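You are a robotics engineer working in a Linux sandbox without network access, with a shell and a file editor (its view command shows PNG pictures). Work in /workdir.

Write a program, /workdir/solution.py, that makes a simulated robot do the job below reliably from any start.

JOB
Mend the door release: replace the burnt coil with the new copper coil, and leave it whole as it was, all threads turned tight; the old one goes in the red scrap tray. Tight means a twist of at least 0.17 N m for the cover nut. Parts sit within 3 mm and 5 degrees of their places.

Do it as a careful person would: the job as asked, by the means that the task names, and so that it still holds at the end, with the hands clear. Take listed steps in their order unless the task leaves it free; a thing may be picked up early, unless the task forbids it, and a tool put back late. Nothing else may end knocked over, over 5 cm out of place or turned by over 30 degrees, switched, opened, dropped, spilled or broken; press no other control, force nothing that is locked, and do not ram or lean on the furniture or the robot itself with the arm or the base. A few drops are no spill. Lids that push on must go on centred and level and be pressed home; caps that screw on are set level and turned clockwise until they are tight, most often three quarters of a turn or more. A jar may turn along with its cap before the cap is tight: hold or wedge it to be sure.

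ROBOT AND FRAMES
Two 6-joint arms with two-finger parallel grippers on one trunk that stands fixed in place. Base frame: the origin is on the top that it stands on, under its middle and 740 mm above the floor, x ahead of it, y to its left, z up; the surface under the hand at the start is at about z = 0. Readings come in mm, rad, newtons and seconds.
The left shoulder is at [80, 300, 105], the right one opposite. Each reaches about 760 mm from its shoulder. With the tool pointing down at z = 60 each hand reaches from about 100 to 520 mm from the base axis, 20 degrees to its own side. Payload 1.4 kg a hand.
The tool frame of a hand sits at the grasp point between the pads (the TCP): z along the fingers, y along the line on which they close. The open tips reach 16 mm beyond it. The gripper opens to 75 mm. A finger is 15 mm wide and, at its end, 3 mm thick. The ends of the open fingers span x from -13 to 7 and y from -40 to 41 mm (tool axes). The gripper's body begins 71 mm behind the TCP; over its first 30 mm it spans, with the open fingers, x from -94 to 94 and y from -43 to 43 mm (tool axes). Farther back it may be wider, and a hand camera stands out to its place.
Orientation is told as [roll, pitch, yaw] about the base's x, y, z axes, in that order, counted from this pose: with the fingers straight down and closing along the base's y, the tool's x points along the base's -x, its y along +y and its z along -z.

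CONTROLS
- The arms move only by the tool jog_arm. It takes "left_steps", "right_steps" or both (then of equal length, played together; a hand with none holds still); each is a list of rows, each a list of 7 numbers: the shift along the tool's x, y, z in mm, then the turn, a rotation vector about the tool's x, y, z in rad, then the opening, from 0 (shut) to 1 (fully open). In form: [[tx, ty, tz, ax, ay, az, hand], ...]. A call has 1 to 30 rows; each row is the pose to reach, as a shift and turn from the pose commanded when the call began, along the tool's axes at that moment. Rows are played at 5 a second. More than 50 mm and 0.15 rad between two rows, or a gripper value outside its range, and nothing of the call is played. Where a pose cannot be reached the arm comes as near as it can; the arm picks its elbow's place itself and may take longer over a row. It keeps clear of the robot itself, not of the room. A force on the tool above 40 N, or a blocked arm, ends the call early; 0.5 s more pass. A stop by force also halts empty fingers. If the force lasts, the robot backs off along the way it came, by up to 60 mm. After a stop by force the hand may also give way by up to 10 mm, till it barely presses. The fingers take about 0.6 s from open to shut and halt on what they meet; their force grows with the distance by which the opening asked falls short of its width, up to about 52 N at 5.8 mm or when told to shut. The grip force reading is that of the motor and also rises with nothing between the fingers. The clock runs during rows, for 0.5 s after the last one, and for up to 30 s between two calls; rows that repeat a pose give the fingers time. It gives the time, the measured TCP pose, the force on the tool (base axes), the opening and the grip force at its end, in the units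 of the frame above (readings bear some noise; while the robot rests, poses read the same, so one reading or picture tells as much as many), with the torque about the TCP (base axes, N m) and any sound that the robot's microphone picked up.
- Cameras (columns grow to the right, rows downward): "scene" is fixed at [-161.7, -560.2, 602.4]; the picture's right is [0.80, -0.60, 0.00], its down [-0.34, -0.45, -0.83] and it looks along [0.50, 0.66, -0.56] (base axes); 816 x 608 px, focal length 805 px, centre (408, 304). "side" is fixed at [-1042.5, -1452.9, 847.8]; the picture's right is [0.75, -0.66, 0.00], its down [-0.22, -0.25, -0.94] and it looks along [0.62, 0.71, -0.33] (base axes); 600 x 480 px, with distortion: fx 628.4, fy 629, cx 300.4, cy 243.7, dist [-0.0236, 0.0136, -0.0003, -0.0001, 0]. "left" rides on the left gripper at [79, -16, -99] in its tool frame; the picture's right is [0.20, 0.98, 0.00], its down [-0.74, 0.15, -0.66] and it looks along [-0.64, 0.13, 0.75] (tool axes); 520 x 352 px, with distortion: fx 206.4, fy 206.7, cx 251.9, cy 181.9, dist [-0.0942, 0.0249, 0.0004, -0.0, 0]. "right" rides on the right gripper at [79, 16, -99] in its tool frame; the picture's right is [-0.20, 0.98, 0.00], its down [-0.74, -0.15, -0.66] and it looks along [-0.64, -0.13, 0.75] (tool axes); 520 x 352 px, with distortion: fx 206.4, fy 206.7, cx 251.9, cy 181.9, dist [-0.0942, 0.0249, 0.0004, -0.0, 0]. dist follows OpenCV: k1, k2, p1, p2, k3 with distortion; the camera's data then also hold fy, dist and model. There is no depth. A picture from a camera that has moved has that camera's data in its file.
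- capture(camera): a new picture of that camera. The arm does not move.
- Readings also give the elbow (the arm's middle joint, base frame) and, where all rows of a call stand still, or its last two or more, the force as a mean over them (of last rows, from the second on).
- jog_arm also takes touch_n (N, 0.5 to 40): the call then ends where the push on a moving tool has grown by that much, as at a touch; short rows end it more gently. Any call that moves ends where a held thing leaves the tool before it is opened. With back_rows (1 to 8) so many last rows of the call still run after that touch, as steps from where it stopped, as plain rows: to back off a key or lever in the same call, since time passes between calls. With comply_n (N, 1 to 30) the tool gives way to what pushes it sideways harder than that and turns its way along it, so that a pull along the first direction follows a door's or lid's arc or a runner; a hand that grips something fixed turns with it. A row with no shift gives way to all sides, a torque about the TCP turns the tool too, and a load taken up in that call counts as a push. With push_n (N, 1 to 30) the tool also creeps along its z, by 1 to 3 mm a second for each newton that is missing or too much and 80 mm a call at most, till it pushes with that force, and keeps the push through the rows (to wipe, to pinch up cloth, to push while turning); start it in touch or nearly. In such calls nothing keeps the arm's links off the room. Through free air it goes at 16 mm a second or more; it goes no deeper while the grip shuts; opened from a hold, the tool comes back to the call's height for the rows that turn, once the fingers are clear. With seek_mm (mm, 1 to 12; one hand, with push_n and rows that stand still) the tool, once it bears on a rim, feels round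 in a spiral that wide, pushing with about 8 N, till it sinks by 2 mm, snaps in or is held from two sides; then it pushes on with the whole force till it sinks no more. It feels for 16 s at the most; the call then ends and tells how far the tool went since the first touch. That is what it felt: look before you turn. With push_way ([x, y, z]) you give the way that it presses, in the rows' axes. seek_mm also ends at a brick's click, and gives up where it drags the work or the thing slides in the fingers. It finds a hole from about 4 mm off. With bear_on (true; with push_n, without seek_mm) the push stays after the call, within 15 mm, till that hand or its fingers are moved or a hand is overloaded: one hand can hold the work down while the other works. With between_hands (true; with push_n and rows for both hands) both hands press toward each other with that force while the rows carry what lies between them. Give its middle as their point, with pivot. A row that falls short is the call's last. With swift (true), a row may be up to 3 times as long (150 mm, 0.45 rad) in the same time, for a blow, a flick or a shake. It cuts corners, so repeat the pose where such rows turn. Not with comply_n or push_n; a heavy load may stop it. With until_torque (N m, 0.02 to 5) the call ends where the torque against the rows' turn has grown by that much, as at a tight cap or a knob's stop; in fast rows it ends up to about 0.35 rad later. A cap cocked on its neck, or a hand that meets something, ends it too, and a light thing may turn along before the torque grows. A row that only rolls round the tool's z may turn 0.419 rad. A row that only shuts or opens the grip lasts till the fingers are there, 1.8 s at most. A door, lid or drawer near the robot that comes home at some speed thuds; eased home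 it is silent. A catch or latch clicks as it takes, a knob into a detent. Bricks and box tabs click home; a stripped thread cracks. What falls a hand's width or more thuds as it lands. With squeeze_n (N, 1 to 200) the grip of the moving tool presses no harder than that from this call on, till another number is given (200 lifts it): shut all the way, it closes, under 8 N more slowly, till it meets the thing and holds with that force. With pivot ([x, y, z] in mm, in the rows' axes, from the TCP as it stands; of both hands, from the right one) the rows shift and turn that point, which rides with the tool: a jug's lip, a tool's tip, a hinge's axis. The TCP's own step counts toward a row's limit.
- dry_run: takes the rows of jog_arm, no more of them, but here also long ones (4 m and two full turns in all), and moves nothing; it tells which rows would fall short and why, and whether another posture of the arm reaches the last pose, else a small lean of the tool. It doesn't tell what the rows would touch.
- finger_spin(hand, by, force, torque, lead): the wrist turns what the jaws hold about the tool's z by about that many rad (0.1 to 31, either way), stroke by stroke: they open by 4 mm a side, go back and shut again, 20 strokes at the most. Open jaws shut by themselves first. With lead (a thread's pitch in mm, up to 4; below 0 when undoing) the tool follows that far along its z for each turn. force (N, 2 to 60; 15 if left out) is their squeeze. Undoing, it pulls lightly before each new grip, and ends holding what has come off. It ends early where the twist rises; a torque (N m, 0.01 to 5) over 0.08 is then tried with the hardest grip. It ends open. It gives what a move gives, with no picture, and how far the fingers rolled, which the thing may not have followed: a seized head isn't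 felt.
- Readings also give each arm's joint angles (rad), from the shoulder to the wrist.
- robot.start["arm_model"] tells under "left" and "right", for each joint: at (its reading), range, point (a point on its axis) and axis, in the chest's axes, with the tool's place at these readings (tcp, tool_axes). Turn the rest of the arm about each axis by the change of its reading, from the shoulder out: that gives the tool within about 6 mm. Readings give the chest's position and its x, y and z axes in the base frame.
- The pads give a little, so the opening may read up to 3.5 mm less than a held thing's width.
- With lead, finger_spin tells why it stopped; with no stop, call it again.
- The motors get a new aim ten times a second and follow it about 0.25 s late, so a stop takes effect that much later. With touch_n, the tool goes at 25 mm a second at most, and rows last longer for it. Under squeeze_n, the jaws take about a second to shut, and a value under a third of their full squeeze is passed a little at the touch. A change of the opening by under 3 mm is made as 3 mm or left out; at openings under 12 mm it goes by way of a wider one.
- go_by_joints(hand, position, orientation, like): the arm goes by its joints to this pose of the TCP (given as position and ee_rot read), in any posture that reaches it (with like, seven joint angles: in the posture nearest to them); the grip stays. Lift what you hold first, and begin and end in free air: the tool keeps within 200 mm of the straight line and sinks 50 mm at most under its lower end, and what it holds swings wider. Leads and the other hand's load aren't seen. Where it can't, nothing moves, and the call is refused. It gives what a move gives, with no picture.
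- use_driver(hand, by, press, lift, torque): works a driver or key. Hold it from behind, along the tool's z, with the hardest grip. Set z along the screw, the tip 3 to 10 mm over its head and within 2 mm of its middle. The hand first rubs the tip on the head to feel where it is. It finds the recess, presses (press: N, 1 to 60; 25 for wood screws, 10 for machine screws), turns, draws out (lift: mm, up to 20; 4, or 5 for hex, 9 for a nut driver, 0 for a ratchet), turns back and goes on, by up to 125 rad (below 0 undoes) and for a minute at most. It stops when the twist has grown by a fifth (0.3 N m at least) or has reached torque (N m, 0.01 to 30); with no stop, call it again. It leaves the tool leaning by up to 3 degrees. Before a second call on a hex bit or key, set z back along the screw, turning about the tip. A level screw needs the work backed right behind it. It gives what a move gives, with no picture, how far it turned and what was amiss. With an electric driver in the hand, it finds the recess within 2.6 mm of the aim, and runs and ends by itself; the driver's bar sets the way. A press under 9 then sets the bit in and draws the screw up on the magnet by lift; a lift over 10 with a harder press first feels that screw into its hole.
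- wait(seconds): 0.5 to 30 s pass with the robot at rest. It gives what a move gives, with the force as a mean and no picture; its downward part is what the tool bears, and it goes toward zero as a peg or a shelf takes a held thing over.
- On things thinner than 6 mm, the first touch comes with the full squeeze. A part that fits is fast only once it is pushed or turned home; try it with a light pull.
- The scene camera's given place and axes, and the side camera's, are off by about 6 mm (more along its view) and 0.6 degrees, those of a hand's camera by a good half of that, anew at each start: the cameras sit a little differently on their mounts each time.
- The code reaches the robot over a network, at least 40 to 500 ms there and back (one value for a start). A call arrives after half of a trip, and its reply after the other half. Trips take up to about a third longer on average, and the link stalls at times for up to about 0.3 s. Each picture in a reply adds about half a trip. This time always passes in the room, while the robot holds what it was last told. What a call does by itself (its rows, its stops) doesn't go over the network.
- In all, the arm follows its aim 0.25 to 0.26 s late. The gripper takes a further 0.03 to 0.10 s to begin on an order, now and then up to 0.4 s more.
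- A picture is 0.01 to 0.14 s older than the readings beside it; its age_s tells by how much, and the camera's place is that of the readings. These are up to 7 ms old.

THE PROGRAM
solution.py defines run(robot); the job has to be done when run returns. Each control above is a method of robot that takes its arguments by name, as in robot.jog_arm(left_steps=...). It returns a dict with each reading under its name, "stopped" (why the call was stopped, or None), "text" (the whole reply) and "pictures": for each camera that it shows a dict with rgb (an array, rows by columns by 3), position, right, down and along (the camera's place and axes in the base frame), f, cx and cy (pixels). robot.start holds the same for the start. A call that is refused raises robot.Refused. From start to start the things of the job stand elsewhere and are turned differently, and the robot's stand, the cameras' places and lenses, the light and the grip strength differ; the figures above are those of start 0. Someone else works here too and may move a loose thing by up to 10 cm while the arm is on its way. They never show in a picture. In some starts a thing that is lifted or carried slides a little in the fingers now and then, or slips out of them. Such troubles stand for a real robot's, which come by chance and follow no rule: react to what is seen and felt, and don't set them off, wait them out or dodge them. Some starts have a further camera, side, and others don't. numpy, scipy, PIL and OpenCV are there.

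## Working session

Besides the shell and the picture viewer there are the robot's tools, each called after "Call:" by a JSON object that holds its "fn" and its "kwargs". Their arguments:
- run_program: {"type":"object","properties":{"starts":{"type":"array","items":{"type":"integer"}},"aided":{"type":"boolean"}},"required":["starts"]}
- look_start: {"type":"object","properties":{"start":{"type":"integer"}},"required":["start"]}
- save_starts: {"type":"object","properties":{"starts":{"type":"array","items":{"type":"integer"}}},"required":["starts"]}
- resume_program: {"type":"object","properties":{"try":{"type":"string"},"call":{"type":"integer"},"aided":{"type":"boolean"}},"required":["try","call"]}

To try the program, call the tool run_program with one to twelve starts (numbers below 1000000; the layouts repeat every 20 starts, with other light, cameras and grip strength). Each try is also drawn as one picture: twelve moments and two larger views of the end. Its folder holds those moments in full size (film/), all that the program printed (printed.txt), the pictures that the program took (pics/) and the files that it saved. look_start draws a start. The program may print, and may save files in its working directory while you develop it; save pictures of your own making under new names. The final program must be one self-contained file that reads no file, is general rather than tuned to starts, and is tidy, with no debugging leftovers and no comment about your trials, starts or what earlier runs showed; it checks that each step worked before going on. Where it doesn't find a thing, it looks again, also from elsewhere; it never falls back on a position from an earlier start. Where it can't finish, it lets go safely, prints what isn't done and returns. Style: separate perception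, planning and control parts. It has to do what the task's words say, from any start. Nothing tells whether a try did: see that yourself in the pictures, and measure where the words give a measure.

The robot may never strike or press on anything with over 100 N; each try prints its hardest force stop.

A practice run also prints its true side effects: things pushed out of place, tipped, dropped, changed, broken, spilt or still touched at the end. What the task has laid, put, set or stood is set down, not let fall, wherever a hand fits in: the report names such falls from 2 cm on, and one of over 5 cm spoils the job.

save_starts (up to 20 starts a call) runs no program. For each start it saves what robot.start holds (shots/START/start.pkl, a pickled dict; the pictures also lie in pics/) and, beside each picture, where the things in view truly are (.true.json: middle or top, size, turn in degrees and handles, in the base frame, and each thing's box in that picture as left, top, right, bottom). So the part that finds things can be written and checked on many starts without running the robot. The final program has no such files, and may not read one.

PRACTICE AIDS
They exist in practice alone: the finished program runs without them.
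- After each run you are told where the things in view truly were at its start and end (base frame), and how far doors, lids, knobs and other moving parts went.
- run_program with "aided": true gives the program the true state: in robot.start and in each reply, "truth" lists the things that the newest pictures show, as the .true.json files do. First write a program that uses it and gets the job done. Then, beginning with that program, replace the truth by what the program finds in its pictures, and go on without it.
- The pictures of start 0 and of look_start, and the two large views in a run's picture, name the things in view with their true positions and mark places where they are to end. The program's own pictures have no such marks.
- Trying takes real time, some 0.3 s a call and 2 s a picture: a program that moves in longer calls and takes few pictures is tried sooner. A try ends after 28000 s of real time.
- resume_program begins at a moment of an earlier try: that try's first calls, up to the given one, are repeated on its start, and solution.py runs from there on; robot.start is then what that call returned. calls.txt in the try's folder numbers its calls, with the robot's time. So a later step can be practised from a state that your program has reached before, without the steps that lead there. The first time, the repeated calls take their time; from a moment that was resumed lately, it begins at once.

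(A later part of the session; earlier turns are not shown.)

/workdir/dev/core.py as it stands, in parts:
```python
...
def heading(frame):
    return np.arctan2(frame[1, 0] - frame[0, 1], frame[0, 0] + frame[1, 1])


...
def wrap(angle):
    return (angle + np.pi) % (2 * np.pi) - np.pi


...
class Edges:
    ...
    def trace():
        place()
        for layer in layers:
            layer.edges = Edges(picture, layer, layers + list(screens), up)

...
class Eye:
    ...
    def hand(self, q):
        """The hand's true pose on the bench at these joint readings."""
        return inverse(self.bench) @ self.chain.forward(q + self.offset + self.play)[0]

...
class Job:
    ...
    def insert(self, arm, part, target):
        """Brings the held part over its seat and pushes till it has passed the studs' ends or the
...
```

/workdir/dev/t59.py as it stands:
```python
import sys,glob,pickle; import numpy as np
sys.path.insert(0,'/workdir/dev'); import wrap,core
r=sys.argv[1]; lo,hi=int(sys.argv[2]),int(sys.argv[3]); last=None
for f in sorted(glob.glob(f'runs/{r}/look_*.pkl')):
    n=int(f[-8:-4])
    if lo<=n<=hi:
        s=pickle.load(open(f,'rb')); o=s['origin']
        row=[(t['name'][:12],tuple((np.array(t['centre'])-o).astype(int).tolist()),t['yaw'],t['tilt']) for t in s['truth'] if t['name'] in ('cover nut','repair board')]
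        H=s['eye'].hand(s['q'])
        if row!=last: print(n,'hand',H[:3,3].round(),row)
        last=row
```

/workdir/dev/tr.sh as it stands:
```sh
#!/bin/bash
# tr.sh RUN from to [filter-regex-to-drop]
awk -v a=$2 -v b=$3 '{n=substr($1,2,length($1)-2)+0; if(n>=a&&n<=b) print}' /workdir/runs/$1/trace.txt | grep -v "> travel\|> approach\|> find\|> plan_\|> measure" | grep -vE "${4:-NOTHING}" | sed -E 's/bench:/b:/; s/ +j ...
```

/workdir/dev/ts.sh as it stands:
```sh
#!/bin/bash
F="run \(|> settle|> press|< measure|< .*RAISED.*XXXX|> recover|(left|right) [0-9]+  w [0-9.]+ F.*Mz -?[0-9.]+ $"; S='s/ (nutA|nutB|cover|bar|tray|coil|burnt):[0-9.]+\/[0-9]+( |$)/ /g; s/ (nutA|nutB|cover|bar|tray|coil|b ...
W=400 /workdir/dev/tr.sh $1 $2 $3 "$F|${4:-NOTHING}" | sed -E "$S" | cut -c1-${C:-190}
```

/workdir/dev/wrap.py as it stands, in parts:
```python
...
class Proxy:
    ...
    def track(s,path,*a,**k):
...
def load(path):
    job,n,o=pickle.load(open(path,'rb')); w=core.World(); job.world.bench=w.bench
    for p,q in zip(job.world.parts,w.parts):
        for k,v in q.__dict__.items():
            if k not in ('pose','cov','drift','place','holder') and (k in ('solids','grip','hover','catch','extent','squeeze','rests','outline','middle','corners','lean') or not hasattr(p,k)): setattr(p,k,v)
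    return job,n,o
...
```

```bash
cd /workdir; C=200 dev/ts.sh 037_start305 310 335; sed -n 315,325p runs/037_start305/calls.txt | cut -c1-250; cat dev/wrap.py
```

```text
[310] left 11  w 25.6 F [-0.7, -0.5, 2.6] Mz 0.07 
[311] look (-2.1 -1.3 61.0)(0.0 0.3 -90.8)  b:0.83/224 bar:0.97/120err(-1.3 -0.4 0.0) coil:0.85/70HELD(0.0 -0.2 -29.5)(-0.1 0.4 -179.7)at(-2.2 -1.2 31.5)(-0.1 0.1 89.6)err(-0.3 -0.1 -0.9)tilt1
[312] left 9  w 25.6 F [-0.7, -1.3, 2.3] Mz 0.1 
[313] look (-0.5 -1.1 60.1)(0.0 0.1 -90.3)  b:0.83/222 coil:0.86/65HELD(-0.1 -0.2 -29.4)(-0.2 0.4 -179.6)at(-0.7 -1.0 30.7)(-0.2 0.3 90.1)err(-0.7 -1.0 -0.7)
[314] left 9  w 25.6 F [-1.1, -1.9, 2.1] Mz 0.12 
[315] look (0.4 -0.4 60.1)(-0.1 0.4 -90.5)  b:0.84/229 bar:0.97/120err(-1.3 -0.4 0.0) coil:0.83/52HELD(-0.1 -0.2 -29.3)(-0.2 0.4 -179.5)at(0.1 -0.2 30.8)(-0.1 0.1 90.0)err(0.1 -0.2 -0.6)tilt1
[316] left 6  w 25.6 F [-1.1, -1.3, 3.2] Mz 0.09 
[317] look (0.7 -0.6 49.9)(-0.1 0.3 -90.5)  b:0.81/209 bar:0.97/122err(-1.3 -0.4 0.0) coil:0.77/39HELD(-0.1 -0.2 -29.3)(-0.2 0.4 -179.5)at(0.4 -0.4 20.6)(-0.1 0.1 90.0)err(-0.6 -0.4 -0.8)
[318] left 4  w 25.6 F [2.2, -4.5, 7.7] Mz 0.07 
[319] look (0.7 -0.5 49.3)(-0.1 0.3 -90.5)  b:0.82/207 bar:0.97/122err(-1.3 -0.4 0.0) coil:0.78/37HELD(-0.1 -0.2 -29.3)(-0.2 0.4 -179.5)at(0.5 -0.2 20.0)(-0.1 0.1 90.0)err(-0.6 -0.2 -0.4)
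[320] left 4  w 46.7 F [-0.5, 0.2, 0.3] Mz 0.01 
[321] left 8  w 46.7 F [1.8, -1.9, -2.7] Mz -0.03 
[322] look (2.0 -2.0 75.9)(0.1 0.0 -90.5)  b:0.90/279 bar:0.96/117err(-1.4 -0.4 0.0) 
[322] CHECKPOINT step 10 call 322
[322] STEP 10 fit the retainer bar
[322] < plan_pick <0.21 left (0.0 0.0 20.0)(0.0 0.0 0.0) 37.00>
[322] > pick  bar left (0.0 0.0 20.0)(0.0 0.0 0.0) 37.00
[323] left 9  w 36.7 F [5.9, -7.5, 1.8] Mz -0.1 
[324] look (-68.7 -2.3 64.4)(-0.0 0.7 -90.2)  b:0.80/265 nutA:0.55/13err(-2.4 -0.7 6.0) bar:0.97/125err(-1.3 -0.2 0.0) 
[325]     go_by_joints left 0 {'hand': 'left', 'position': [258.7, 2.7, 67.1], 'orientation': [-0.033, -0.05, -1.494], 'like': [1.014, 0.468, 0.0, 1.468, 1.176, 1.518, -0.48]} w 36.7 F [0.5, -0.6, -0.
[326] left 10  w 36.7 F [-1.4, -1.0, 2.0] Mz 0.12 
[327] look (-68.6 -6.5 30.1)(0.5 -0.1 -90.5)  b:0.76/258 
[328] left 9  w 36.7 F [-1.1, -0.4, 3.3] Mz 0.06 
[329] look (-67.9 -3.6 27.8)(-0.2 0.1 -90.3)  b:0.76/250 nutA:0.48/11err(-2.6 -0.6 6.0) 
[330] left 4 {'squeeze_n': 28} w 15.2 F [1.0, -0.5, 1.2] Mz 0.03 
[331] left 7  w 15.2 F [0.1, 0.4, -4.1] Mz -0.02 
[332] look (-67.7 -4.1 41.0)(-0.3 0.3 -90.3)  b:0.77/272 nutA:0.47/12err(-2.8 -0.5 8.0) bar:0.96/81HELD(1.0 0.0 -20.0)(0.4 0.0 0.1)at(-67.7 -4.9 21.1)(0.1 0.3 -90.2)err(-0.8 0.0 0.1) coil:0.73/82err(-
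[332] > insert  left bar (0.0 0.0 48.0)(0.0 0.0 -90.0)
[332] INJECT drop retainer bar at (0.0 0.0 86.0)(0.0 0.0 -90.0)
[333] left 12  w 0.0 F [-8.3, 8.6, -5.7] Mz 0.09 
[333] < travel RAISED the retainer bar slipped out of the left hand
[333] < insert RAISED the retainer bar slipped out of the left hand
[333] RECOVER step 10 call 333
[334] left 4  w 21.1 F [2.0, -2.7, 1.1] Mz 0.05 
[335] left 7  w 21.1 F [-0.3, 0.0, -3.3] Mz -0.02 
315 902.1 s capture
316 904.6 s jog_arm
317 905.1 s capture
318 907.3 s jog_arm
319 907.8 s capture
320 910.1 s jog_arm
321 912.8 s jog_arm
322 913.2 s capture
323 916.4 s jog_arm
324 916.9 s capture
325 918.5 s go_by_joints
import sys,os,pickle,copy,time,traceback
sys.path.insert(0,'/workdir/dev')
import importlib, numpy as np, cv2
core=importlib.import_module(os.environ.get('CORE','core'))
np.set_printoptions(precision=2,suppress=True,linewidth=220)
KEY=['nutA','nutB','cover','bar','burnt','coil','tray']
TN={'cover nut':'nut','release cover':'cover','copper coil':'coil','burnt coil':'burnt','red scrap tray':'tray'}
class S: n=0; out=None; truth=None; origin=None; looks=0; job=None; t=0
def say(*a):
    if S.out: print('[%d]'%S.n,*a,file=S.out,flush=True)
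def f(v,k=1): return '('+' '.join('%.*f'%(k,x) for x in v)+')'
def pf(T):
    y=core.heading(T); l=core.rotation_vector(core.rotation([0,0,-y])@T[:3,:3])
    return f(T[:3,3])+f(np.degrees([l[0],l[1],y]))
class Proxy:
    def __init__(s,r): s.r=r; s.start=r.start; s.Refused=r.Refused; s.note(r.start)
    def note(s,d):
        if 'truth' in d:
            S.truth=[t for t in d['truth'] if 'centre' in t and 'size' in t]
            for t in S.truth:
                if t['name']=='repair board' and S.origin is None: S.origin=np.array([t['centre'][0]-20,t['centre'][1]+10,0])
    def __getattr__(s,name):
        def call(**kw):
            S.n+=1
            try: d=getattr(s.r,name)(**kw)
            except s.Refused as e: S.n-=1; say('REFUSED',name,e); raise
            s.note(d)
            if name=='capture': S.shot=d['pictures'][kw['camera']]
            else:
                side='left' if 'left_steps' in kw or kw.get('hand')=='left' else 'right'
                extra=[l for l in d['text'].split('\n') if not l.startswith(('left_','right_','chest','time_s','left joints','right joints','stops so far'))]
                rows=kw.get(side+'_steps',[]); S.t=d.get('time_s')
                say('   ',name,side,len(rows),{k:v for k,v in kw.items() if not k.endswith('steps')} or '','t',S.t,'w',d.get(side+'_grip_width'),'F',d.get(side+'_contact_force'),'Mz',d.get(side+'_ft_torque',[0]*3)[2],extra or '')
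            return d
        return call
def states(w): return [(p.place,None if p.pose is None else p.pose.copy(),p.cov,p.drift) for p in w.parts]
def truth_of(key,est):
    if not S.truth or S.origin is None: return None
    c=[t for t in S.truth if TN.get(t['name'],'bar' if ('bar' in t['name'] or 'retain' in t['name']) else None)==key.rstrip('AB')]
    if not c: return None
    return min(c,key=lambda t:np.linalg.norm(np.array(t['centre'])-S.origin-est))
def mid(p,T): return core.transform(T,[0,0,{'cover nut':8,'retainer bar':5}.get(p.name,p.extent[2]/2)])
def install():
    E=core.Eye; obs=E.observe
    def observe(s,picture,q,opening,world):
        snap=dict(eye=copy.deepcopy(s),states=states(world),q=q,opening=opening,shot={k:v for k,v in S.shot.items() if k!='rgb'},png=cv2.imencode('.png',S.shot['rgb'])[1],truth=S.truth,origin=S.origin)
        pickle.dump(snap,open('look_%04d.pkl'%S.n,'wb')); before=s.hand(q); t0=time.time(); S.looks+=1
        L=obs(s,picture,q,opening,world)
        if L is None: say('LOOK FAILED',pf(before)); return L
        H=s.hand(q); txt=''
        for k,p in zip(KEY,world.parts):
            if p in L and L[p].sought>3:
                txt+=' %s:%.2f/%d'%(k,L[p].quality,L[p].sought)
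                T=H@p.pose if p.place=='held' else p.pose; t=truth_of(k,mid(p,T))
                if p.place=='held': txt+='HELD'+pf(p.pose)+'at'+pf(T)
                if t:
                    e=mid(p,T)-(np.array(t['centre'])-S.origin)
                    if np.abs(e).max()>1.3 or p.place=='held': txt+='err'+f(e)+('tilt%s'%t['tilt'] if t['tilt'] else '')
        say('look',pf(H),'jump',f(H[:3,3]-before[:3,3]),'bench:%.2f/%d'%(L['bench'].quality,L['bench'].sought)+txt,'%.1fs'%(time.time()-t0))
        return L
    E.observe=observe
    def traced(cls,name):
        fn=getattr(cls,name)
        def g(*a,**k):
            def nm(x):
                if isinstance(x,core.Part): return KEY[S.job.world.parts.index(x)]
                if isinstance(x,core.Arm): return x.side
                if isinstance(x,core.Sighting): return 'ev%.0f q%.2f '%(x.evidence,x.quality)+f(x.pose[:3,3])+'up'+f(x.pose[2,:3],2)
                if isinstance(x,np.ndarray) and x.shape==(4,4): return pf(x)
                if isinstance(x,(float,int,bool,np.bool_)): return '%.2f'%x
                if isinstance(x,tuple): return '<'+' '.join(nm(y) for y in x)+'>'
                return ''
            say('>',name,*[nm(x) for x in a])
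            try: r=fn(*a,**k)
            except (core.Setback,core.Unfinished) as e: say('<',name,'RAISED',e); raise
            if r is not None: say('<',name,nm(r))
            return r
        setattr(cls,name,staticmethod(g) if isinstance(cls,type) and isinstance(cls.__dict__[name],staticmethod) else g)
    rec=core.Job.recover
    def recover(s):
        checkpoint(s,S.step,'ck_r%04d.pkl'%S.n); return rec(s)
    core.Job.recover=recover
    for n in 'drag survey spot find seek_fallen travel settle pick park put_down insert turn_nut comes_away start_nut recover rest'.split():
        if hasattr(core.Job,n): traced(core.Job,n)
    for n in 'plan_drag plan_pick plan_parking plan_turning locate locate_upright'.split(): traced(core,n)
    tr=core.Arm._track
    def track(s,path,*a,**k):
        q0=s.q.copy(); r=tr(s,path,*a,**k); P=np.array([q0]+list(path)); run=[]
        for j in range(6):
            d=np.diff(P[:,j])[::-1]; d=d[np.abs(d)>1e-4]
            if not len(d): run.append(0); continue
            n=np.argmax(np.r_[np.sign(d)!=np.sign(d[0]),True]); run.append(d[:n].sum())
        cmd=s.chain.solve(s.command,s.q,slack=.1); e=s.eye.hand(s.q)[:3,3]-s.eye.hand(path[-1])[:3,3]
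        say('    track',s.side,'run',f(np.array(run)*1e3,0),'err',f((s.q-path[-1])*1e3,0),'lag',f((cmd-s.q)*1e3,0),'mm',f(e))
        pickle.dump((S.n,s.side,P,s.q.copy(),cmd,bool(s.held),s.jaws),open('track.pkl','ab'))
        return r
    core.Arm._track=track
    traced(core.Arm,'press'); traced(core.Arm,'approach'); traced(core.Arm,'rub'); traced(E,'calibrate')
def inject_near(p,seed,skip=()):
    """deliberate drops while the part is over the release, at a random moment"""
    rng=np.random.default_rng(seed); fol=core.Arm.follow; done={}
    def follow(s,frames,jaws=None):
        if s.held and len(frames)>1 and S.step not in skip:
            if S.step not in done: done[S.step]=rng.random()>=p
            C=np.array([core.transform(x@s.held.pose,s.held.middle) for x in frames]); seat=s.held.seat[:3,3]
            near=np.flatnonzero(np.linalg.norm(C[:,:2]-seat[:2],axis=1)<12)
            if not done[S.step] and len(near):
                done[S.step]=True; k=int(rng.choice(near)); path=s._joint_path(frames[:k+1])
                say('INJECT drop',s.held.name,'at',pf(frames[k]@s.held.pose)); w=min(s.opening+6,75)
                path=path+[path[-1]]*2; j=[0]*k+[w]*3+[0]*9
                s._track(path,s.lead,0,j[:len(path)+2]); s.set_jaws(0); raise core.Setback('injected')
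        return fol(s,frames,jaws)
    core.Arm.follow=follow
def inject(p_drop,bias,seed):
    """deliberate drops during carries, and a bias at insertion"""
    rng=np.random.default_rng(seed); fol=core.Arm.follow; S.drops={}
    def follow(s,frames,jaws=None):
        if s.held and len(frames)>2 and S.in_travel:
            key=(S.step,); P=np.array([s.pose[:3,3]]+[x[:3,3] for x in frames]); d=np.cumsum(np.linalg.norm(np.diff(P,axis=0),axis=1))
            if d[-1]>15 and S.drops.get(key,0)<1 and rng.random()<p_drop*(1 if d[-1]>50 else .3):
                S.drops[key]=1; k=int(np.searchsorted(d,rng.uniform(.1,1)*d[-1])); path=s._joint_path(frames[:k+3]); k=min(k,len(path)-1)
                say('INJECT drop',s.held.name,'at',pf(frames[k]@s.held.pose)); w=min(s.opening+14,75)
                path=path+[path[-1]]*2; j=[0]*k+[w]*3+[0]*9
                s._track(path,s.lead,0,j[:len(path)+2]); s.set_jaws(0); raise core.Setback('injected')
        return fol(s,frames,jaws)
    core.Arm.follow=follow; tr=core.Job.travel
    def travel(*a,**k):
        S.in_travel=True
        try: return tr(*a,**k)
        finally: S.in_travel=False
    core.Job.travel=travel; S.in_travel=False
    if bias:
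        st=core.Job.settle
        def settle(s,arm,part,goal,points,tol):
            if part.holder and S.drops.get(('b',S.step)) is None:
                S.drops[('b',S.step)]=1; a=rng.uniform(0,6.28); D=core.level(bias*np.cos(a),bias*np.sin(a)); say('INJECT bias',f(D[:2,3]))
                return st(s,arm,part,lambda:D@goal(),points,tol)
            return st(s,arm,part,goal,points,tol)
        core.Job.settle=settle
def checkpoint(job,i,name=None):
    r=job.robot; job.robot=None
    for a in job.arms: a.robot=None
    pickle.dump((job,S.n,S.origin),open(name or 'ck_%02d.pkl'%i,'wb')); say('RECOVER step' if name else 'CHECKPOINT step',i,'call',S.n)
    job.robot=r
    for a in job.arms: a.robot=r
def load(path):
    job,n,o=pickle.load(open(path,'rb')); w=core.World(); job.world.bench=w.bench
    for p,q in zip(job.world.parts,w.parts):
        for k,v in q.__dict__.items():
            if k not in ('pose','cov','drift','place','holder') and (k in ('solids','grip','hover','catch','extent','squeeze','rests','outline','middle','corners','lean') or not hasattr(p,k)): setattr(p,k,v)
    return job,n,o
def run(robot,resume=None,first=0,upto=99,after=None,drop=0,bias=0,at=None,shift=None,near=0):
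    S.out=open('trace.txt','w'); say('WALL',time.strftime('%H:%M:%S')); install(); robot=Proxy(robot); inject(drop,bias,int(abs(sum(robot.start['left_position']))*1000)+first); t0=time.time()
    if near: inject_near(near,int(abs(sum(robot.start['right_position']))*1000)+first)
    if resume:
        job,S.n,S.origin=load('/workdir/runs/%s/ck_%s.pkl'%(resume,'r%04d'%at if at else '%02d'%first)); job.robot=robot
        for a in job.arms: a.robot=robot
    else: job=core.Job(robot)
    S.job=job; steps=job.steps(); ok=True
    try:
        for i,(name,step,subject) in enumerate(steps):
            if i<first: continue
            checkpoint(job,i)
            if i>=upto: break
            say('STEP',i,name); S.step=i
            if shift==i:
                say('INJECT bench shift')
                for a in job.arms: a.eye.bench=a.eye.bench@core.level(-20,30,0,0.04)
            try:
                if at and i==first:
                    first_try=[1]; real=step
                    def step(x):
                        if first_try: first_try.pop(); raise core.Setback('resumed')
                        return real(x)
                job.persist(step,subject)
            except (core.Unfinished,robot.Refused) as e:
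                print('STOPPED at step',i,name,e); ok=False; break
        if after: after(job,robot)
        if upto==99 or not ok: job.withdraw()
    except Exception:
        traceback.print_exc(); ok=False; say(traceback.format_exc())
    for a in job.arms: say(a.side,'offset',f(a.eye.offset*1e3,0),'bench',pf(a.eye.bench),'origin',S.origin,'lead',f(a.lead[0]*1e3,0),f(a.lead[1]*1e3,0))
    say('WALL',time.strftime('%H:%M:%S')); print('OK' if ok else 'FAILED','calls',S.n,'looks',S.looks,'t',S.t,'real %.0f'%(time.time()-t0))
def replay(path):
    s=pickle.load(open(path,'rb')); w=core.World()
    for p,st in zip(w.parts,s['states']): p.place,p.pose,p.cov,p.drift=st
    shot=dict(s['shot'],rgb=cv2.imdecode(s['png'],1)); S.truth,S.origin=s['truth'],s['origin']
    return s['eye'],core.Picture(shot),s['q'],s['opening'],w
def draw(pic,layers,k=2,crop=None,gain=1.2):
    im=cv2.resize((pic.rgb*gain).clip(0,255).astype(np.uint8)[:,:,::-1],None,fx=k,fy=k,interpolation=cv2.INTER_CUBIC)
    for l in layers:
        e=l.edges
        if e is None or not len(e): continue
        uv=pic.pixels(core.transform(l.pose,e.points)); o,st=e.match(pic,2); m=o-((uv-e.pixels)*e.across).sum(1)[:,None]; ok=(st*(np.abs(m)<1)).max(1)
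        for p,g,pale in zip(uv,ok,e.pale):
            cv2.circle(im,tuple(int(v) for v in np.round(((p+.5)*k-.5)*16)),14,((255,200,0) if pale else (0,255,0)) if g>.3 else (0,0,255),-1,cv2.LINE_AA,4)
    return im if crop is None else im[crop[1]*k:crop[3]*k,crop[0]*k:crop[2]*k]
```

```bash
cd /workdir; ls runs | grep -E "029_start139|032_start196"; for r in 029_start139 032_start196; do echo == $r; python3 dev/t59.py $r 0 2000 | cut -c1-200 | awk 'NR>1' | grep -n -E "\([-0-9]+, [-0-9]+, (8|9|10|11|12|13|14)\), [-0-9.]+, [0-9]+\), \('(cover|repair)" | head -4; done
```

```text
029_start139
032_start196
== 029_start139
28:333 hand [-0. -1. 48.] [('cover nut', (3, 102, 9), 64.0, 0), ('cover nut', (-78, -28, 16), 97.0, 0), ('repair board', (20, -10, 8), -90.0, 0)]
29:343 hand [-68.  57.  42.] [('cover nut', (3, 102, 8), 64.0, 0), ('cover nut', (-78, -28, 16), 97.0, 0), ('repair board', (20, -10, 9), -90.0, 0)]
30:351 hand [-1. -1. 83.] [('cover nut', (1, 101, 9), 64.0, 5), ('cover nut', (-80, -29, 17), 97.0, 0), ('repair board', (18, -10, 9), -90.0, 0)]
31:353 hand [ 1. -1. 67.] [('cover nut', (3, 102, 9), 60.0, 5), ('cover nut', (-78, -28, 17), 97.0, 0), ('repair board', (20, -10, 9), -90.0, 0)]
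== 032_start196
23:388 hand [-1.  1. 50.] [('cover nut', (5, 104, 10), 64.0, 0), ('cover nut', (-80, -29, 16), 96.0, 0), ('repair board', (20, -10, 8), -90.0, 0)]
24:431 hand [  4. 102.  45.] [('cover nut', (5, 105, 8), 64.0, 0), ('cover nut', (-80, -29, 17), 96.0, 0), ('repair board', (20, -10, 9), -90.0, 0)]
```

```bash
cd /workdir; cat > dev/t80.py <<'E'
import sys,glob,pickle,os,re; import numpy as np
sys.path.insert(0,'/workdir/dev'); import wrap,core
for r in sorted(glob.glob('runs/0[2-3]*')):
    tr=r+'/trace.txt'
    if not os.path.exists(tr): continue
    ck={int(a):int(b) for a,b in re.findall(r'CHECKPOINT step (\d+) call (\d+)',open(tr).read())}
    if 9 not in ck or 10 not in ck: continue
    fs={int(f[-8:-4]):f for f in glob.glob(r+'/look_*.pkl')}
    def at(n):
        k=max([m for m in fs if m<=n],default=None)
        if k is None: return None
        try: s=pickle.load(open(fs[k],'rb'))
        except Exception as e: return None
        if not s['truth']: return None
        o=s['origin']
        return [(tuple((np.array(t['centre'])-o).astype(int).tolist()),int(t['yaw'])) for t in s['truth'] if t['name']=='cover nut'],s
    a,b=at(ck[9]),at(ck[10])
    if a and b:
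        H=b[1]['eye'].hand(b[1]['q'])
        print(r[5:],'handyaw %4.0f'%np.degrees(core.heading(H)),b[0],'SUNK' if any(n[0][2]<14 and abs(n[0][0])<110 for n in b[0]) else '')
E
python3 dev/t80.py 2>&1 | cut -c1-130
```

```text
022_start0 handyaw  -91 [((-1, 101, 16), 95), ((82, -28, 16), 64)] 
024_start21 handyaw  -91 [((0, 103, 16), 120), ((84, -29, 16), 120)] 
024_start22 handyaw  -91 [((1, 102, 16), -85), ((83, -29, 16), 120)] 
024_start23 handyaw  -91 [((-78, 29, 16), 65), ((-82, -29, 16), 94)] 
024_start25 handyaw  -91 [((0, 102, 16), 92), ((83, -26, 16), 60)] 
024_start27 handyaw  -91 [((-81, 30, 16), 93), ((-82, -29, 16), 92)] 
024_start28 handyaw  -91 [((0, 103, 16), 94), ((86, -26, 16), 91)] 
024_start29 handyaw  -91 [((-33, 100, 16), 67), ((-80, -30, 16), 65)] 
024_start30 handyaw  -90 [((0, 101, 16), 91), ((82, -27, 16), 94)] 
024_start32 handyaw  -91 [((0, 113, 16), 91), ((-82, -30, 16), 124)] 
024_start33 handyaw   91 [((-35, 101, 16), 65), ((-80, -30, 16), 65)] 
024_start36 handyaw  -90 [((1, 103, 16), 68), ((-80, -30, 16), 95)] 
024_start38 handyaw  -91 [((0, 103, 16), 95), ((83, -27, 16), 92)] 
025_start40 handyaw  -91 [((2, 103, 16), 93), ((83, -50, 16), 62)] 
025_start44 handyaw  -90 [((5, 86, 16), -62), ((58, -106, 16), 52)] 
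025_start51 handyaw  -90 [((2, 105, 16), 94), ((85, -28, 16), 93)] 
025_start52 handyaw  -91 [((-79, 17, 16), 91), ((-80, -42, 16), 120)] 
025_start53 handyaw   90 [((-35, 102, 16), 41), ((-85, -40, 16), 49)] 
026_start42 handyaw  -91 [((0, 102, 16), -82), ((83, -29, 16), 121)] 
026_start54 handyaw  -90 [((1, 103, 16), 92), ((-82, -29, 16), 65)] 
026_start55 handyaw  -90 [((62, 113, 16), 119), ((83, -27, 16), 67)] 
026_start56 handyaw  -90 [((-22, 139, 16), 65), ((-79, -31, 16), 97)] 
026_start57 handyaw  -90 [((2, 103, 16), 91), ((84, -28, 16), 63)] 
026_start59 handyaw  -91 [((1, 102, 16), 63), ((-64, -91, 16), 62)] 
026_start60 handyaw  -91 [((3, 103, 16), 62), ((87, -24, 16), 60)] 
026_start64 handyaw  -91 [((2, 104, 16), 91), ((71, -27, 16), 96)] 
026_start66 handyaw  -91 [((0, 101, 16), 92), ((-78, -30, 16), 63)] 
026_start69 handyaw  -90 [((69, 185, 19), 153), ((-80, -29, 16), 65)] 
026_start72 handyaw  -91 [((0, 113, 16), 87), ((-81, -29, 16), 122)] 
026_start73 handyaw   91 [((-36, 102, 16), 41), ((-80, -30, 16), 65)] 
029_start121 handyaw  -90 [((-10, 102, 16), 138), ((84, -28, 16), 66)] 
029_start122 handyaw  -91 [((2, 102, 16), -81), ((83, -29, 16), 124)] 
029_start124 handyaw  -91 [((0, 103, 16), 95), ((67, -32, 16), 97)] 
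029_start125 handyaw  -91 [((2, 103, 16), 61), ((85, -26, 16), 58)] 
029_start132 handyaw  -90 [((-79, 17, 16), 120), ((-79, -43, 16), 124)] 
029_start133 handyaw   91 [((-33, 101, 16), 37), ((-81, -30, 16), 63)] 
029_start134 handyaw  -90 [((1, 103, 16), 94), ((-80, -30, 16), 67)] 
029_start135 handyaw  -90 [((1, 104, 16), 64), ((85, -28, 16), 63)] 
029_start136 handyaw   91 [((-1, 101, 16), 61), ((-84, -32, 16), 84)] 
029_start138 handyaw  -90 [((0, 103, 16), 95), ((82, -30, 16), 95)] 
029_start139 handyaw  -91 [((3, 102, 9), 64), ((-78, -28, 16), 97)] SUNK
031_start141 handyaw  -91 [((1, 102, 16), 119), ((-6, 162, 16), 133)] 
031_start143 handyaw  -90 [((5, 104, 16), 66), ((88, -28, 16), 90)] 
031_start147 handyaw  -91 [((-31, 137, 16), 66), ((-78, -32, 16), 89)] 
031_start148 handyaw   91 [((-38, 111, 16), 60), ((84, -27, 16), 95)] 
031_start154 handyaw  -91 [((2, 101, 16), 92), ((-81, -31, 16), 62)] 
031_start158 handyaw  -90 [((0, 104, 16), 99), ((82, -26, 16), 98)] 
031_start161 handyaw  -90 [((0, 103, 16), 120), ((18, -159, 16), 119)] 
031_start162 handyaw  -91 [((3, 101, 16), -85), ((85, -38, 16), 126)] 
031_start172 handyaw  -91 [((-79, -6, 16), 120), ((-81, -64, 16), 122)] 
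032_start142 handyaw  -91 [((-1, 101, 16), -83), ((83, -28, 16), 124)] 
032_start143 handyaw  -91 [((0, 103, 16), 92), ((82, -31, 16), 90)] 
032_start151 handyaw  -90 [((0, 103, 16), 96), ((82, -28, 16), 63)] 
032_start161 handyaw  -90 [((-2, 104, 16), 121), ((-54, -168, 16), 68)] 
032_start162 handyaw  -90 [((1, 102, 16), -86), ((83, -26, 16), 125)] 
032_start181 handyaw  -90 [((-1, 102, 16), 121), ((86, -30, 16), 63)] 
032_start182 handyaw   91 [((-36, 108, 16), 176), ((86, -37, 16), 120)] 
032_start185 handyaw  -91 [((-3, 120, 19), 109), ((82, -28, 16), 60)] 
032_start192 handyaw  -90 [((-57, 101, 16), 91), ((-82, -30, 16), 122)] 
032_start196 handyaw  -90 [((3, 103, 16), 65), ((-80, -29, 16), 96)] 
032_start199 handyaw  -91 [((3, 104, 16), 67), ((-80, -27, 16), 63)] 
036_start227 handyaw  -91 [((-81, 29, 16), 60), ((-82, -29, 16), 62)] 
036_start236 handyaw  -91 [((2, 103, 16), 61), ((-80, -30, 16), 94)] 
037_start227 handyaw  -91 [((83, 32, 16), 61), ((-68, 100, 16), 128)] 
037_start236 handyaw  -91 [((0, 102, 16), 64), ((-79, 103, 16), 96)] 
037_start301 handyaw  -90 [((71, 8, 16), -161), ((-158, 14, 8), -162)] 
037_start302 handyaw  -90 [((78, 27, 16), -133), ((82, -28, 16), 124)] 
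037_start304 handyaw  -91 [((0, 103, 16), 94), ((83, -27, 16), 96)] 
037_start305 handyaw  -91 [((4, 104, 10), 61), ((83, -27, 16), 34)] SUNK
037_start309 handyaw  -90 [((-35, 104, 16), 32), ((-82, -28, 16), 38)] 
037_start310 handyaw  -90 [((2, 102, 16), 93), ((85, -27, 16), 93)] 
037_start312 handyaw  -90 [((-59, 102, 16), 120), ((-81, -29, 16), 124)] 
037_start313 handyaw   91 [((-34, 101, 16), 38), ((127, -27, 16), 66)] 
037_start317 handyaw  -91 [((0, 101, 16), 94), ((82, -30, 16), 63)] 
037_start318 handyaw  -90 [((-1, 101, 16), 96), ((84, -28, 16), 95)] 
```

```bash
cd /workdir; C=170 dev/ts.sh 029_start139 326 338; python3 dev/t59.py 029_start139 300 345 | cut -c1-200; echo; C=170 dev/ts.sh 032_start196 382 392;  python3 dev/t59.py 032_start196 300 395 | cut -c1-200
```

```text
[326] left 11  w 25.7 F [-1.0, -2.6, 3.1] Mz 0.07 
[327] look (-2.2 -1.8 58.4)(-0.1 0.6 -90.7)  b:0.68/209 coil:0.82/73HELD(-0.3 -0.1 -27.5)(0.3 -0.6 0.5)at(-2.3 -1.2 30.9)(0.2 -0.0 -90.2)err(-0.4 -0.2 -0.5)tilt1
[328] left 9  w 25.7 F [-0.8, -1.1, 3.5] Mz 0.1 
[329] look (0.2 -0.9 58.6)(-0.1 0.4 -90.6)  b:0.69/203 coil:0.83/69HELD(-0.4 -0.1 -27.4)(0.3 -0.7 0.6)at(0.1 -0.4 31.2)(0.2 -0.3 -90.1)err(0.0 -0.3 -0.2)tilt1
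[330] left 6  w 25.7 F [-1.9, 0.1, 2.5] Mz 0.09 
[331] look (0.1 -0.9 47.8)(-0.3 0.5 -90.6)  b:0.70/188 coil:0.82/60HELD(-0.5 -0.1 -27.2)(0.4 -0.6 0.6)at(-0.2 -0.1 20.5)(0.1 -0.2 -90.0)err(-0.2 -0.1 0.1)tilt1
[332] left 4  w 25.7 F [2.2, -4.7, 8.7] Mz 0.06 
[333] look (0.1 -0.9 47.7)(-0.4 0.5 -90.6)  b:0.69/188 coil:0.82/59HELD(-0.6 -0.1 -27.1)(0.4 -0.6 0.7)at(-0.1 -0.0 20.7)(0.0 -0.1 -89.9)err(-0.1 -0.0 0.2)tilt1
[334] left 4  w 46.8 F [-1.9, 2.0, -0.6] Mz 0.03 
[335] left 8  w 46.8 F [-0.3, 0.6, -4.7] Mz -0.01 
[336] look (0.7 -1.4 75.9)(-0.4 0.7 -90.6)  b:0.84/266 coil:0.89/83
[336] CHECKPOINT step 10 call 336
[336] STEP 10 fit the retainer bar
[336] < plan_pick <0.26 left (0.0 0.0 20.0)(0.0 0.0 0.0) 37.00>
[336] > pick  bar left (0.0 0.0 20.0)(0.0 0.0 0.0) 37.00
[337] left 11  w 36.7 F [6.0, -5.9, 1.2] Mz -0.05 
[338] look (-66.9 59.5 71.4)(0.0 0.4 -89.1)  b:0.79/131 nutA:0.09/35err(-1.7 -1.0 7.0) 
[338] > spot  left  nutA  150.00
[338] > locate_upright  nutA 
[338] < locate_upright ev44 q0.63 (0.3 103.5 8.0)up(0.00 0.00 1.00)
300 hand [ 73. -77.  39.] [('cover nut', (1, 101, 16), 65.0, 0), ('cover nut', (-78, -28, 16), 97.0, 0), ('repair board', (20, -10, 8), -90.0, 0)]
333 hand [-0. -1. 48.] [('cover nut', (3, 102, 9), 64.0, 0), ('cover nut', (-78, -28, 16), 97.0, 0), ('repair board', (20, -10, 8), -90.0, 0)]
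343 hand [-68.  57.  42.] [('cover nut', (3, 102, 8), 64.0, 0), ('cover nut', (-78, -28, 16), 97.0, 0), ('repair board', (20, -10, 9), -90.0, 0)]

[382] look (0.5 3.0 64.0)(-0.8 0.3 90.0)  b:0.91/44 cover:0.88/53HELD(-0.3 0.2 -29.3)(-0.2 0.7 -180.0)at(0.7 2.6 34.7)(0.6 0.4 -90.0)err(-0.6 -0.5 0.7)tilt1
[382] > rub right (0.1 0.6 58.3)(-0.2 0.7 90.0) 2.20
[383] right 28  w 53.7 F [-6.4, -8.8, -5.0] Mz -0.05 
[384] look (-0.0 0.6 53.0)(0.3 0.9 89.8)  b:0.90/39 cover:0.84/34HELD(-0.2 0.2 -29.4)(-0.2 0.7 180.0)at(-0.4 -0.1 23.7)(-0.5 -0.2 -90.2)err(-0.3 -0.0 0.7)
[385] right 5  w 53.7 F [-1.0, -1.5, 0.4] Mz -0.08 
[386] look (0.0 0.8 52.9)(0.3 0.8 89.9)  b:0.89/39 cover:0.89/31HELD(-0.2 0.2 -29.4)(-0.1 0.8 180.0)at(-0.4 0.2 23.6)(-0.5 -0.1 -90.2)err(-0.2 0.2 0.6)
[387] right 7  w 53.7 F [6.8, 7.7, 9.6] Mz -0.04 
[388] look (-0.6 -0.1 50.0)(0.4 0.9 89.9)  b:0.89/42 cover:0.90/35HELD(-0.3 0.2 -29.4)(-0.1 1.0 180.0)at(-1.0 -0.8 20.5)(-0.5 0.0 -90.1)err(0.2 -0.8 0.6)
[389] right 4  w 74.7 F [2.7, 2.7, 0.8] Mz -0.03 
[390] right 10  w 74.7 F [-8.2, -9.8, -4.4] Mz -0.01 
[391] look (0.2 0.9 93.9)(0.2 0.6 89.9)  b:0.92/59 nutA:0.23/18err(-1.7 0.1 6.0) 
[391] CHECKPOINT step 12 call 391
[391] STEP 12 screw a cover nut on tight
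[391] < plan_turning <left -2.76 1.29>
[391] > start_nut  left nutA -2.76
[391] < plan_pick <0.60 left (0.0 0.0 19.5)(0.0 0.0 -60.0) 44.70>
[391] > pick  nutA left (0.0 0.0 19.5)(0.0 0.0 -60.0) 44.70
[391] > rest  right
[392] right 21  w 74.7 F [6.6, -0.1, 2.2] Mz 0.08 
300 hand [ 95. 117.  40.] [('cover nut', (3, 103, 16), 65.0, 0), ('cover nut', (-80, -29, 16), 96.0, 0), ('repair board', (20, -10, 8), -90.0, 0)]
388 hand [-1.  1. 50.] [('cover nut', (5, 104, 10), 64.0, 0), ('cover nut', (-80, -29, 16), 96.0, 0), ('repair board', (20, -10, 8), -90.0, 0)]
```

```bash
cd /workdir; grep -E "^\[(74[0-9]|75[0-7])\]" runs/037_start302/trace.txt | cut -c1-420 | grep -v "track " | head -50
```

```text
[740]     jog_arm left 13  t 2575.3 w 45.1 F [-4.1, 1.2, -4.0] Mz 0.08 
[741] look (-73.2 57.4 64.1)(0.3 -17.7 -163.5) jump (1.0 -0.0 -0.5) bench:0.82/118 nutA:0.92/34 cover:0.85/75 tray:0.59/49 0.2s
[741] > settle  left nutA   2.00
[742]     go_by_joints left 0 {'hand': 'left', 'position': [155.4, 153.6, 68.7], 'orientation': [0.072, -0.316, -2.881], 'like': [0.916, -0.382, 0.0, 2.337, 1.244, 1.251, -1.963]} t 2576.5 w 45.1 F [-0.6, 0.3, -0.3] Mz 0.02 
[742] > approach left (-75.9 58.3 31.4)(0.0 -17.8 -161.6) 
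[743]     jog_arm left 9  t 2578.9 w 45.1 F [-1.3, -0.7, 3.7] Mz 0.05 
[744] look (-77.1 60.2 31.3)(-0.8 -18.0 -161.2) jump (-0.5 1.5 0.0) bench:0.69/85 nutA:0.87/29 cover:0.71/63 0.2s
[744] > approach left (-75.6 58.4 31.4)(0.0 -17.8 -160.7) 
[745]     jog_arm left 9  t 2581.7 w 45.1 F [-2.5, -0.3, 3.4] Mz 0.05 
[746] look (-76.2 59.1 31.6)(-0.3 -17.7 -160.7) jump (0.0 0.2 0.1) bench:0.72/90 nutA:0.87/28 cover:0.75/66 0.2s
[747]     jog_arm left 4 {'squeeze_n': 200} t 2583.7 w 22.0 F [-0.8, 0.5, 0.8] Mz -0.01 
[747] > travel  left (-76.9 59.6 31.9)(-0.6 -17.7 -160.8)
[748]     jog_arm left 7  t 2585.7 w 22.0 F [2.4, -0.2, -5.3] Mz -0.04 
[749] look (-73.7 56.2 50.0)(0.3 -17.4 -160.8) jump (1.0 -0.8 -0.6) bench:0.83/106 nutA:0.83/14HELD(4.3 -0.0 -19.8)(-0.0 -35.3 0.0)at(-83.2 52.8 32.4)(0.4 -52.7 -160.9)err(-0.2 -0.1 0.3)tilt53 cover:0.85/77 tray:0.45/35 0.2s
[749] > park  nutA 
[749] > plan_parking  left nutA 
[749] < plan_parking (-79.9 54.8 8.0)(0.0 0.0 -160.8)
[749] > travel  left (-87.4 52.2 26.7)(0.0 35.3 -160.8)
[750]     jog_arm left 13  t 2589.3 w 22.0 F [4.6, 5.8, -1.3] Mz -0.05 ["left hand out of reach, approached as far as the arm can: row 11 (row 11: the arm would meet the robot's body; short by 5.0 mm and 0.07 rad)"]
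[751]     go_by_joints left 0 {'hand': 'left', 'position': [129.4, 148.7, 41.5], 'orientation': [0.028, 0.475, -2.806], 'like': [1.787, -0.12, 0.0, 2.454, 1.047, 1.986, -0.974]} t 2590.1 w 22.0 F [-0.4, 0.7, -1.3] Mz 0.05 
[751] < travel RAISED the left arm fell short of a pose
[751] < park RAISED the left arm fell short of a pose
[751] < start_nut RAISED the left arm fell short of a pose
[751] > recover 
[751] RECOVER step 12 call 751
[751] > travel  left (-85.2 51.8 43.8)(-0.0 30.8 -160.9)
[752]     jog_arm left 6  t 2591.9 w 22.0 F [-0.5, 0.3, 0.5] Mz 0.02 
[752] > park  nutA
[752] > plan_parking  left nutA <>
[752] < plan_parking (-79.9 54.8 8.0)(0.0 0.0 -160.8)
[752] > travel  left (-87.4 52.2 26.7)(0.0 35.3 -160.8)
[753]     jog_arm left 6  t 2593.6 w 22.0 F [3.5, 2.5, 0.3] Mz -0.05 ["left hand out of reach, approached as far as the arm can: row 4 (row 4: the arm would meet the robot's body; short by 4.0 mm and 0.052 rad)"]
[754]     go_by_joints left 0 {'hand': 'left', 'position': [128.3, 149.8, 40.1], 'orientation': [0.029, 0.503, -2.796], 'like': [1.808, -0.091, 0.0, 2.454, 1.049, 2.002, -0.935]} t 2594.4 w 22.0 F [-0.6, -1.3, 0.0] Mz 0.01 
[754] < travel RAISED the left arm fell short of a pose
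[754] < park RAISED the left arm fell short of a pose
[754] > recover 
[754] RECOVER step 12 call 754
[754] > travel  left (-86.6 52.3 42.6)(-0.1 32.3 -160.5)
[755]     jog_arm left 6  t 2596.2 w 22.0 F [0.5, -0.7, -0.5] Mz 0.01 
[755] > park  nutA
[755] > plan_parking  left nutA <>
[755] < plan_parking (-79.9 54.8 8.0)(0.0 0.0 -160.5)
[755] > travel  left (-87.4 52.1 26.7)(0.0 35.3 -160.5)
[756]     jog_arm left 6  t 2597.8 w 22.0 F [2.0, 2.7, 0.8] Mz -0.01 ["left hand out of reach, approached as far as the arm can: row 4 (row 4: the arm would meet the robot's body; short by 6.0 mm and 0.052 rad)"]
[757]     go_by_joints left 0 {'hand': 'left', 'position': [127.8, 149.8, 40.0], 'orientation': [0.031, 0.503, -2.794], 'like': [1.812, -0.093, 0.0, 2.454, 1.047, 2.002, -0.932]} t 2598.6 w 22.0 F [0.5, -0.2, 0.6] Mz -0.02 
[757] < travel RAISED the left arm fell short of a pose
[757] < park RAISED the left arm fell short of a pose
[757] > recover 
[757] RECOVER step 12 call 757
[757] > travel  left (-86.8 52.2 42.6)(-0.1 32.2 -160.6)
```

```bash
cd /workdir; grep -E "^\[(41[3-9]|42[0-6])\]" runs/037_start313/trace.txt | cut -c1-420 | grep -v "track " | head -60
```

```text
[413] look (0.8 -0.6 86.5)(0.8 0.7 90.4) jump (0.5 0.8 -0.7) bench:0.86/149 cover:0.13/142err(-6.0 0.5 9.0)tilt180 bar:0.86/100 coil:0.92/75 0.6s
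[413] CHECKPOINT step 11 call 413
[413] STEP 11 fit the cover
[413] > find  cover
[413] > plan_pick   cover 
[413] < plan_pick <37.20 right (0.0 0.0 8.0)(0.0 179.9 0.0) 75.00>
[413] > plan_pick   cover
[413] < plan_pick <37.20 right (0.0 0.0 8.0)(0.0 179.9 0.0) 75.00>
[413] > pick  cover right (0.0 0.0 8.0)(0.0 179.9 0.0) 75.00
[413] > travel  right (81.1 -75.5 50.1)(-22.3 0.0 89.9) 75.00
[414]     jog_arm right 10  t 1162.8 w 75.1 F [6.2, 4.6, 2.4] Mz -0.05 
[415] look (64.8 -77.1 107.6)(-21.8 0.1 89.5) jump (-1.2 -0.6 -1.2) bench:0.77/170 cover:0.23/125err(-6.0 0.5 9.0)tilt180 bar:0.74/19 coil:0.64/5 0.6s
[415] < pick RAISED the cover is not where it was
[415] > recover 
[415] RECOVER step 11 call 415
[415] > travel  right (64.8 -77.1 107.6)(-21.8 0.1 89.5)
[416]     jog_arm right 6  t 1165.0 w 75.1 F [-1.6, 0.1, 0.7] Mz 0.02 
[416] > find  tray
[416] > find  coil
[416] > find  burnt
[416] > find  bar
[416] > find  cover
[416] > travel  right (86.0 -75.5 135.0)(0.0 0.0 -91.7) 75.00
[417]     jog_arm right 24  t 1170.6 w 75.1 F [10.3, 3.3, 3.4] Mz 0.1 
[418]     jog_arm right 7  t 1172.7 w 75.1 F [8.7, 1.1, 3.5] Mz 0.05 
[419] look (86.7 -76.3 133.9)(0.1 -0.1 -91.9) jump (1.4 -1.3 0.0) bench:0.81/159 bar:0.94/74 coil:0.72/43 tray:0.73/33err(1.2 -1.3 -0.8) 0.4s
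[419] > seek_fallen  right  cover 
[419] > locate  cover   
[419] < locate ev82 q0.91 (92.6 -76.1 50.4)up(0.01 0.04 -1.00)
[419] > rest  right
[419] > travel  right (-79.9 -235.1 155.3)(0.0 0.0 0.6) 75.00
[420]     jog_arm right 22  t 1207.9 w 75.1 F [6.4, 0.4, 2.8] Mz -0.06 
[420] > travel  left (93.4 -75.9 79.4)(0.0 0.0 -149.2) 75.00
[421]     jog_arm left 28  t 1214.2 w 74.8 F [-8.9, 11.4, -3.3] Mz 0.13 
[422]     jog_arm left 17  t 1218.2 w 73.1 F [-7.1, 13.7, 16.2] Mz -0.57 
[423] look (52.2 -67.1 149.6)(-51.7 73.7 163.7) jump (-3.3 -2.6 -0.1) bench:0.91/28 cover:0.91/43err(2.1 2.8 -1.5)tilt180 0.4s
[423] > rest  left
[423] > travel  left (-68.3 418.6 149.0)(0.0 -0.1 0.2) 75.00
[424]     jog_arm left 30  t 1220.3 w 74.2 F [-1.5, 6.7, 2.0] Mz -0.25 ['left hand out of reach, approached as far as the arm can: row 3 (row 3: the arm would meet the other arm; short by 35.0 mm and 0.087 rad)']
[424] REFUSED go_by_joints it found no way there; nothing moved
[424] < travel RAISED the left arm fell short of a pose
[424] < rest RAISED the left arm fell short of a pose
[424] < seek_fallen RAISED the left arm fell short of a pose
[424] < find RAISED the left arm fell short of a pose
[424] > recover 
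[424] RECOVER step 11 call 424
[424] > travel  left (52.5 -65.6 152.4)(-50.3 73.6 164.6)
[424] REFUSED go_by_joints it found no way there; nothing moved
[425]     jog_arm left 8  t 1221.3 w 74.2 F [-0.7, 6.2, 1.8] Mz -0.2 ['left hand out of reach, approached as far as the arm can: row 1 (row 1: the arm would meet the other arm; short by 16.0 mm and 0.122 rad)']
[425] REFUSED go_by_joints it found no way there; nothing moved
[425] < travel RAISED the left arm fell short of a pose
[425] < recover RAISED the left arm fell short of a pose
[425] > recover 
[425] RECOVER step 11 call 425
[425] > travel  left (52.6 -65.4 152.3)(-50.0 73.6 164.8)
[425] REFUSED go_by_joints it found no way there; nothing moved
[426]     jog_arm left 9  t 1222.5 w 74.2 F [-1.1, 6.8, 2.3] Mz -0.22 ['left hand out of reach, approached as far as the arm can: row 1 (row 1: the arm would meet the other arm; short by 9.0 mm and 0.14 rad)']
[426] REFUSED go_by_joints it found no way there; nothing moved
[426] < travel RAISED the left arm fell short of a pose
[426] < recover RAISED the left arm fell short of a pose
```

```bash
cd /workdir; grep -E "^\[(42[0-3])\]" runs/037_start313/trace.txt | cut -c1-300 | head -20; tail -3 runs/037_start313/trace.txt | cut -c1-300; python3 - <<'E'
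import sys,pickle; sys.path.insert(0,'dev'); import wrap,core,numpy as np
f=open('runs/037_start313/track.pkl','rb')
while True:
    try: t=pickle.load(f)
    except EOFError: break
    if t[0] in(421,422,423):
        print(t[0],t[1]); print(t[2][::2].round(2)); print('end',t[3].round(2),'cmd',t[4].round(2))
job,n,o=wrap.load('runs/037_start313/ck_r0415.pkl')
print(o); c=job.arms[0].chain; print(c.low,c.high)
E
```

```text
[420]     jog_arm right 22  t 1207.9 w 75.1 F [6.4, 0.4, 2.8] Mz -0.06 
[420]     track right run (-336 -506 524 18 0 -1951) err (3 -6 -1 -1 -1 7) lag (-10 -20 15 15 -16 -19) mm (0.1 1.2 1.2)
[420] > travel  left (93.4 -75.9 79.4)(0.0 0.0 -149.2) 75.00
[421]     jog_arm left 28  t 1214.2 w 74.8 F [-8.9, 11.4, -3.3] Mz 0.13 
[422]     jog_arm left 17  t 1218.2 w 73.1 F [-7.1, 13.7, 16.2] Mz -0.57 
[422]     track left run (1322 1437 -1224 138 1526 -1869) err (35 -124 24 -44 61 -58) lag (-28 146 -44 62 -44 42) mm (-16.4 -15.5 66.5)
[423] look (52.2 -67.1 149.6)(-51.7 73.7 163.7) jump (-3.3 -2.6 -0.1) bench:0.91/28 cover:0.91/43err(2.1 2.8 -1.5)tilt180 0.4s
[423] > rest  left
[423] > travel  left (-68.3 418.6 149.0)(0.0 -0.1 0.2) 75.00
[445] left offset (6 -4 4 -8 31 40) bench (336.8 -88.8 1.0)(-0.0 0.1 -0.2) origin [335. -90.   0.] lead (3 26 15 23 13 17) (-5 -29 -24 -20 -18 -12)
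[445] right offset (0 1 7 -71 24 -81) bench (352.6 -95.9 -5.3)(-0.0 -0.0 -0.6) origin [335. -90.   0.] lead (5 22 14 14 19 11) (-8 -24 -18 -17 -17 -14)
[445] WALL 12:26:57
422 left
[[-0.12 -0.07  1.77  1.42  1.55 -0.16]
 [-0.12 -0.07  1.77  1.42  1.55 -0.16]
 [-0.01 -0.05  1.76  1.42  1.55 -0.22]
 [ 0.19 -0.    1.73  1.4   1.54 -0.33]
 [ 0.36  0.07  1.68  1.38  1.54 -0.45]
 [ 0.49  0.17  1.6   1.37  1.54 -0.57]
 [ 0.6   0.28  1.49  1.37  1.54 -0.69]
 [ 0.69  0.4   1.35  1.39  1.54 -0.82]
 [ 0.76  0.53  1.18  1.43  1.54 -0.95]
 [ 0.82  0.69  0.94  1.51  1.54 -1.08]
 [ 0.87  0.81  0.77  1.51  1.54 -1.21]
 [ 0.91  0.93  0.58  1.51  1.55 -1.35]
 [ 1.03  1.01  0.55  1.51  1.87 -2.03]
 [ 1.19  1.36  0.55  1.51  3.05 -2.03]]
end [ 1.24  1.25  0.57  1.46  3.11 -2.09] cmd [ 1.21  1.39  0.53  1.52  3.06 -2.05]
[335. -90.   0.]
[-2.55 -1.51  0.55 -1.51  0.06 -2.03] [2.99 2.03 3.02 1.51 3.08 2.03]
```

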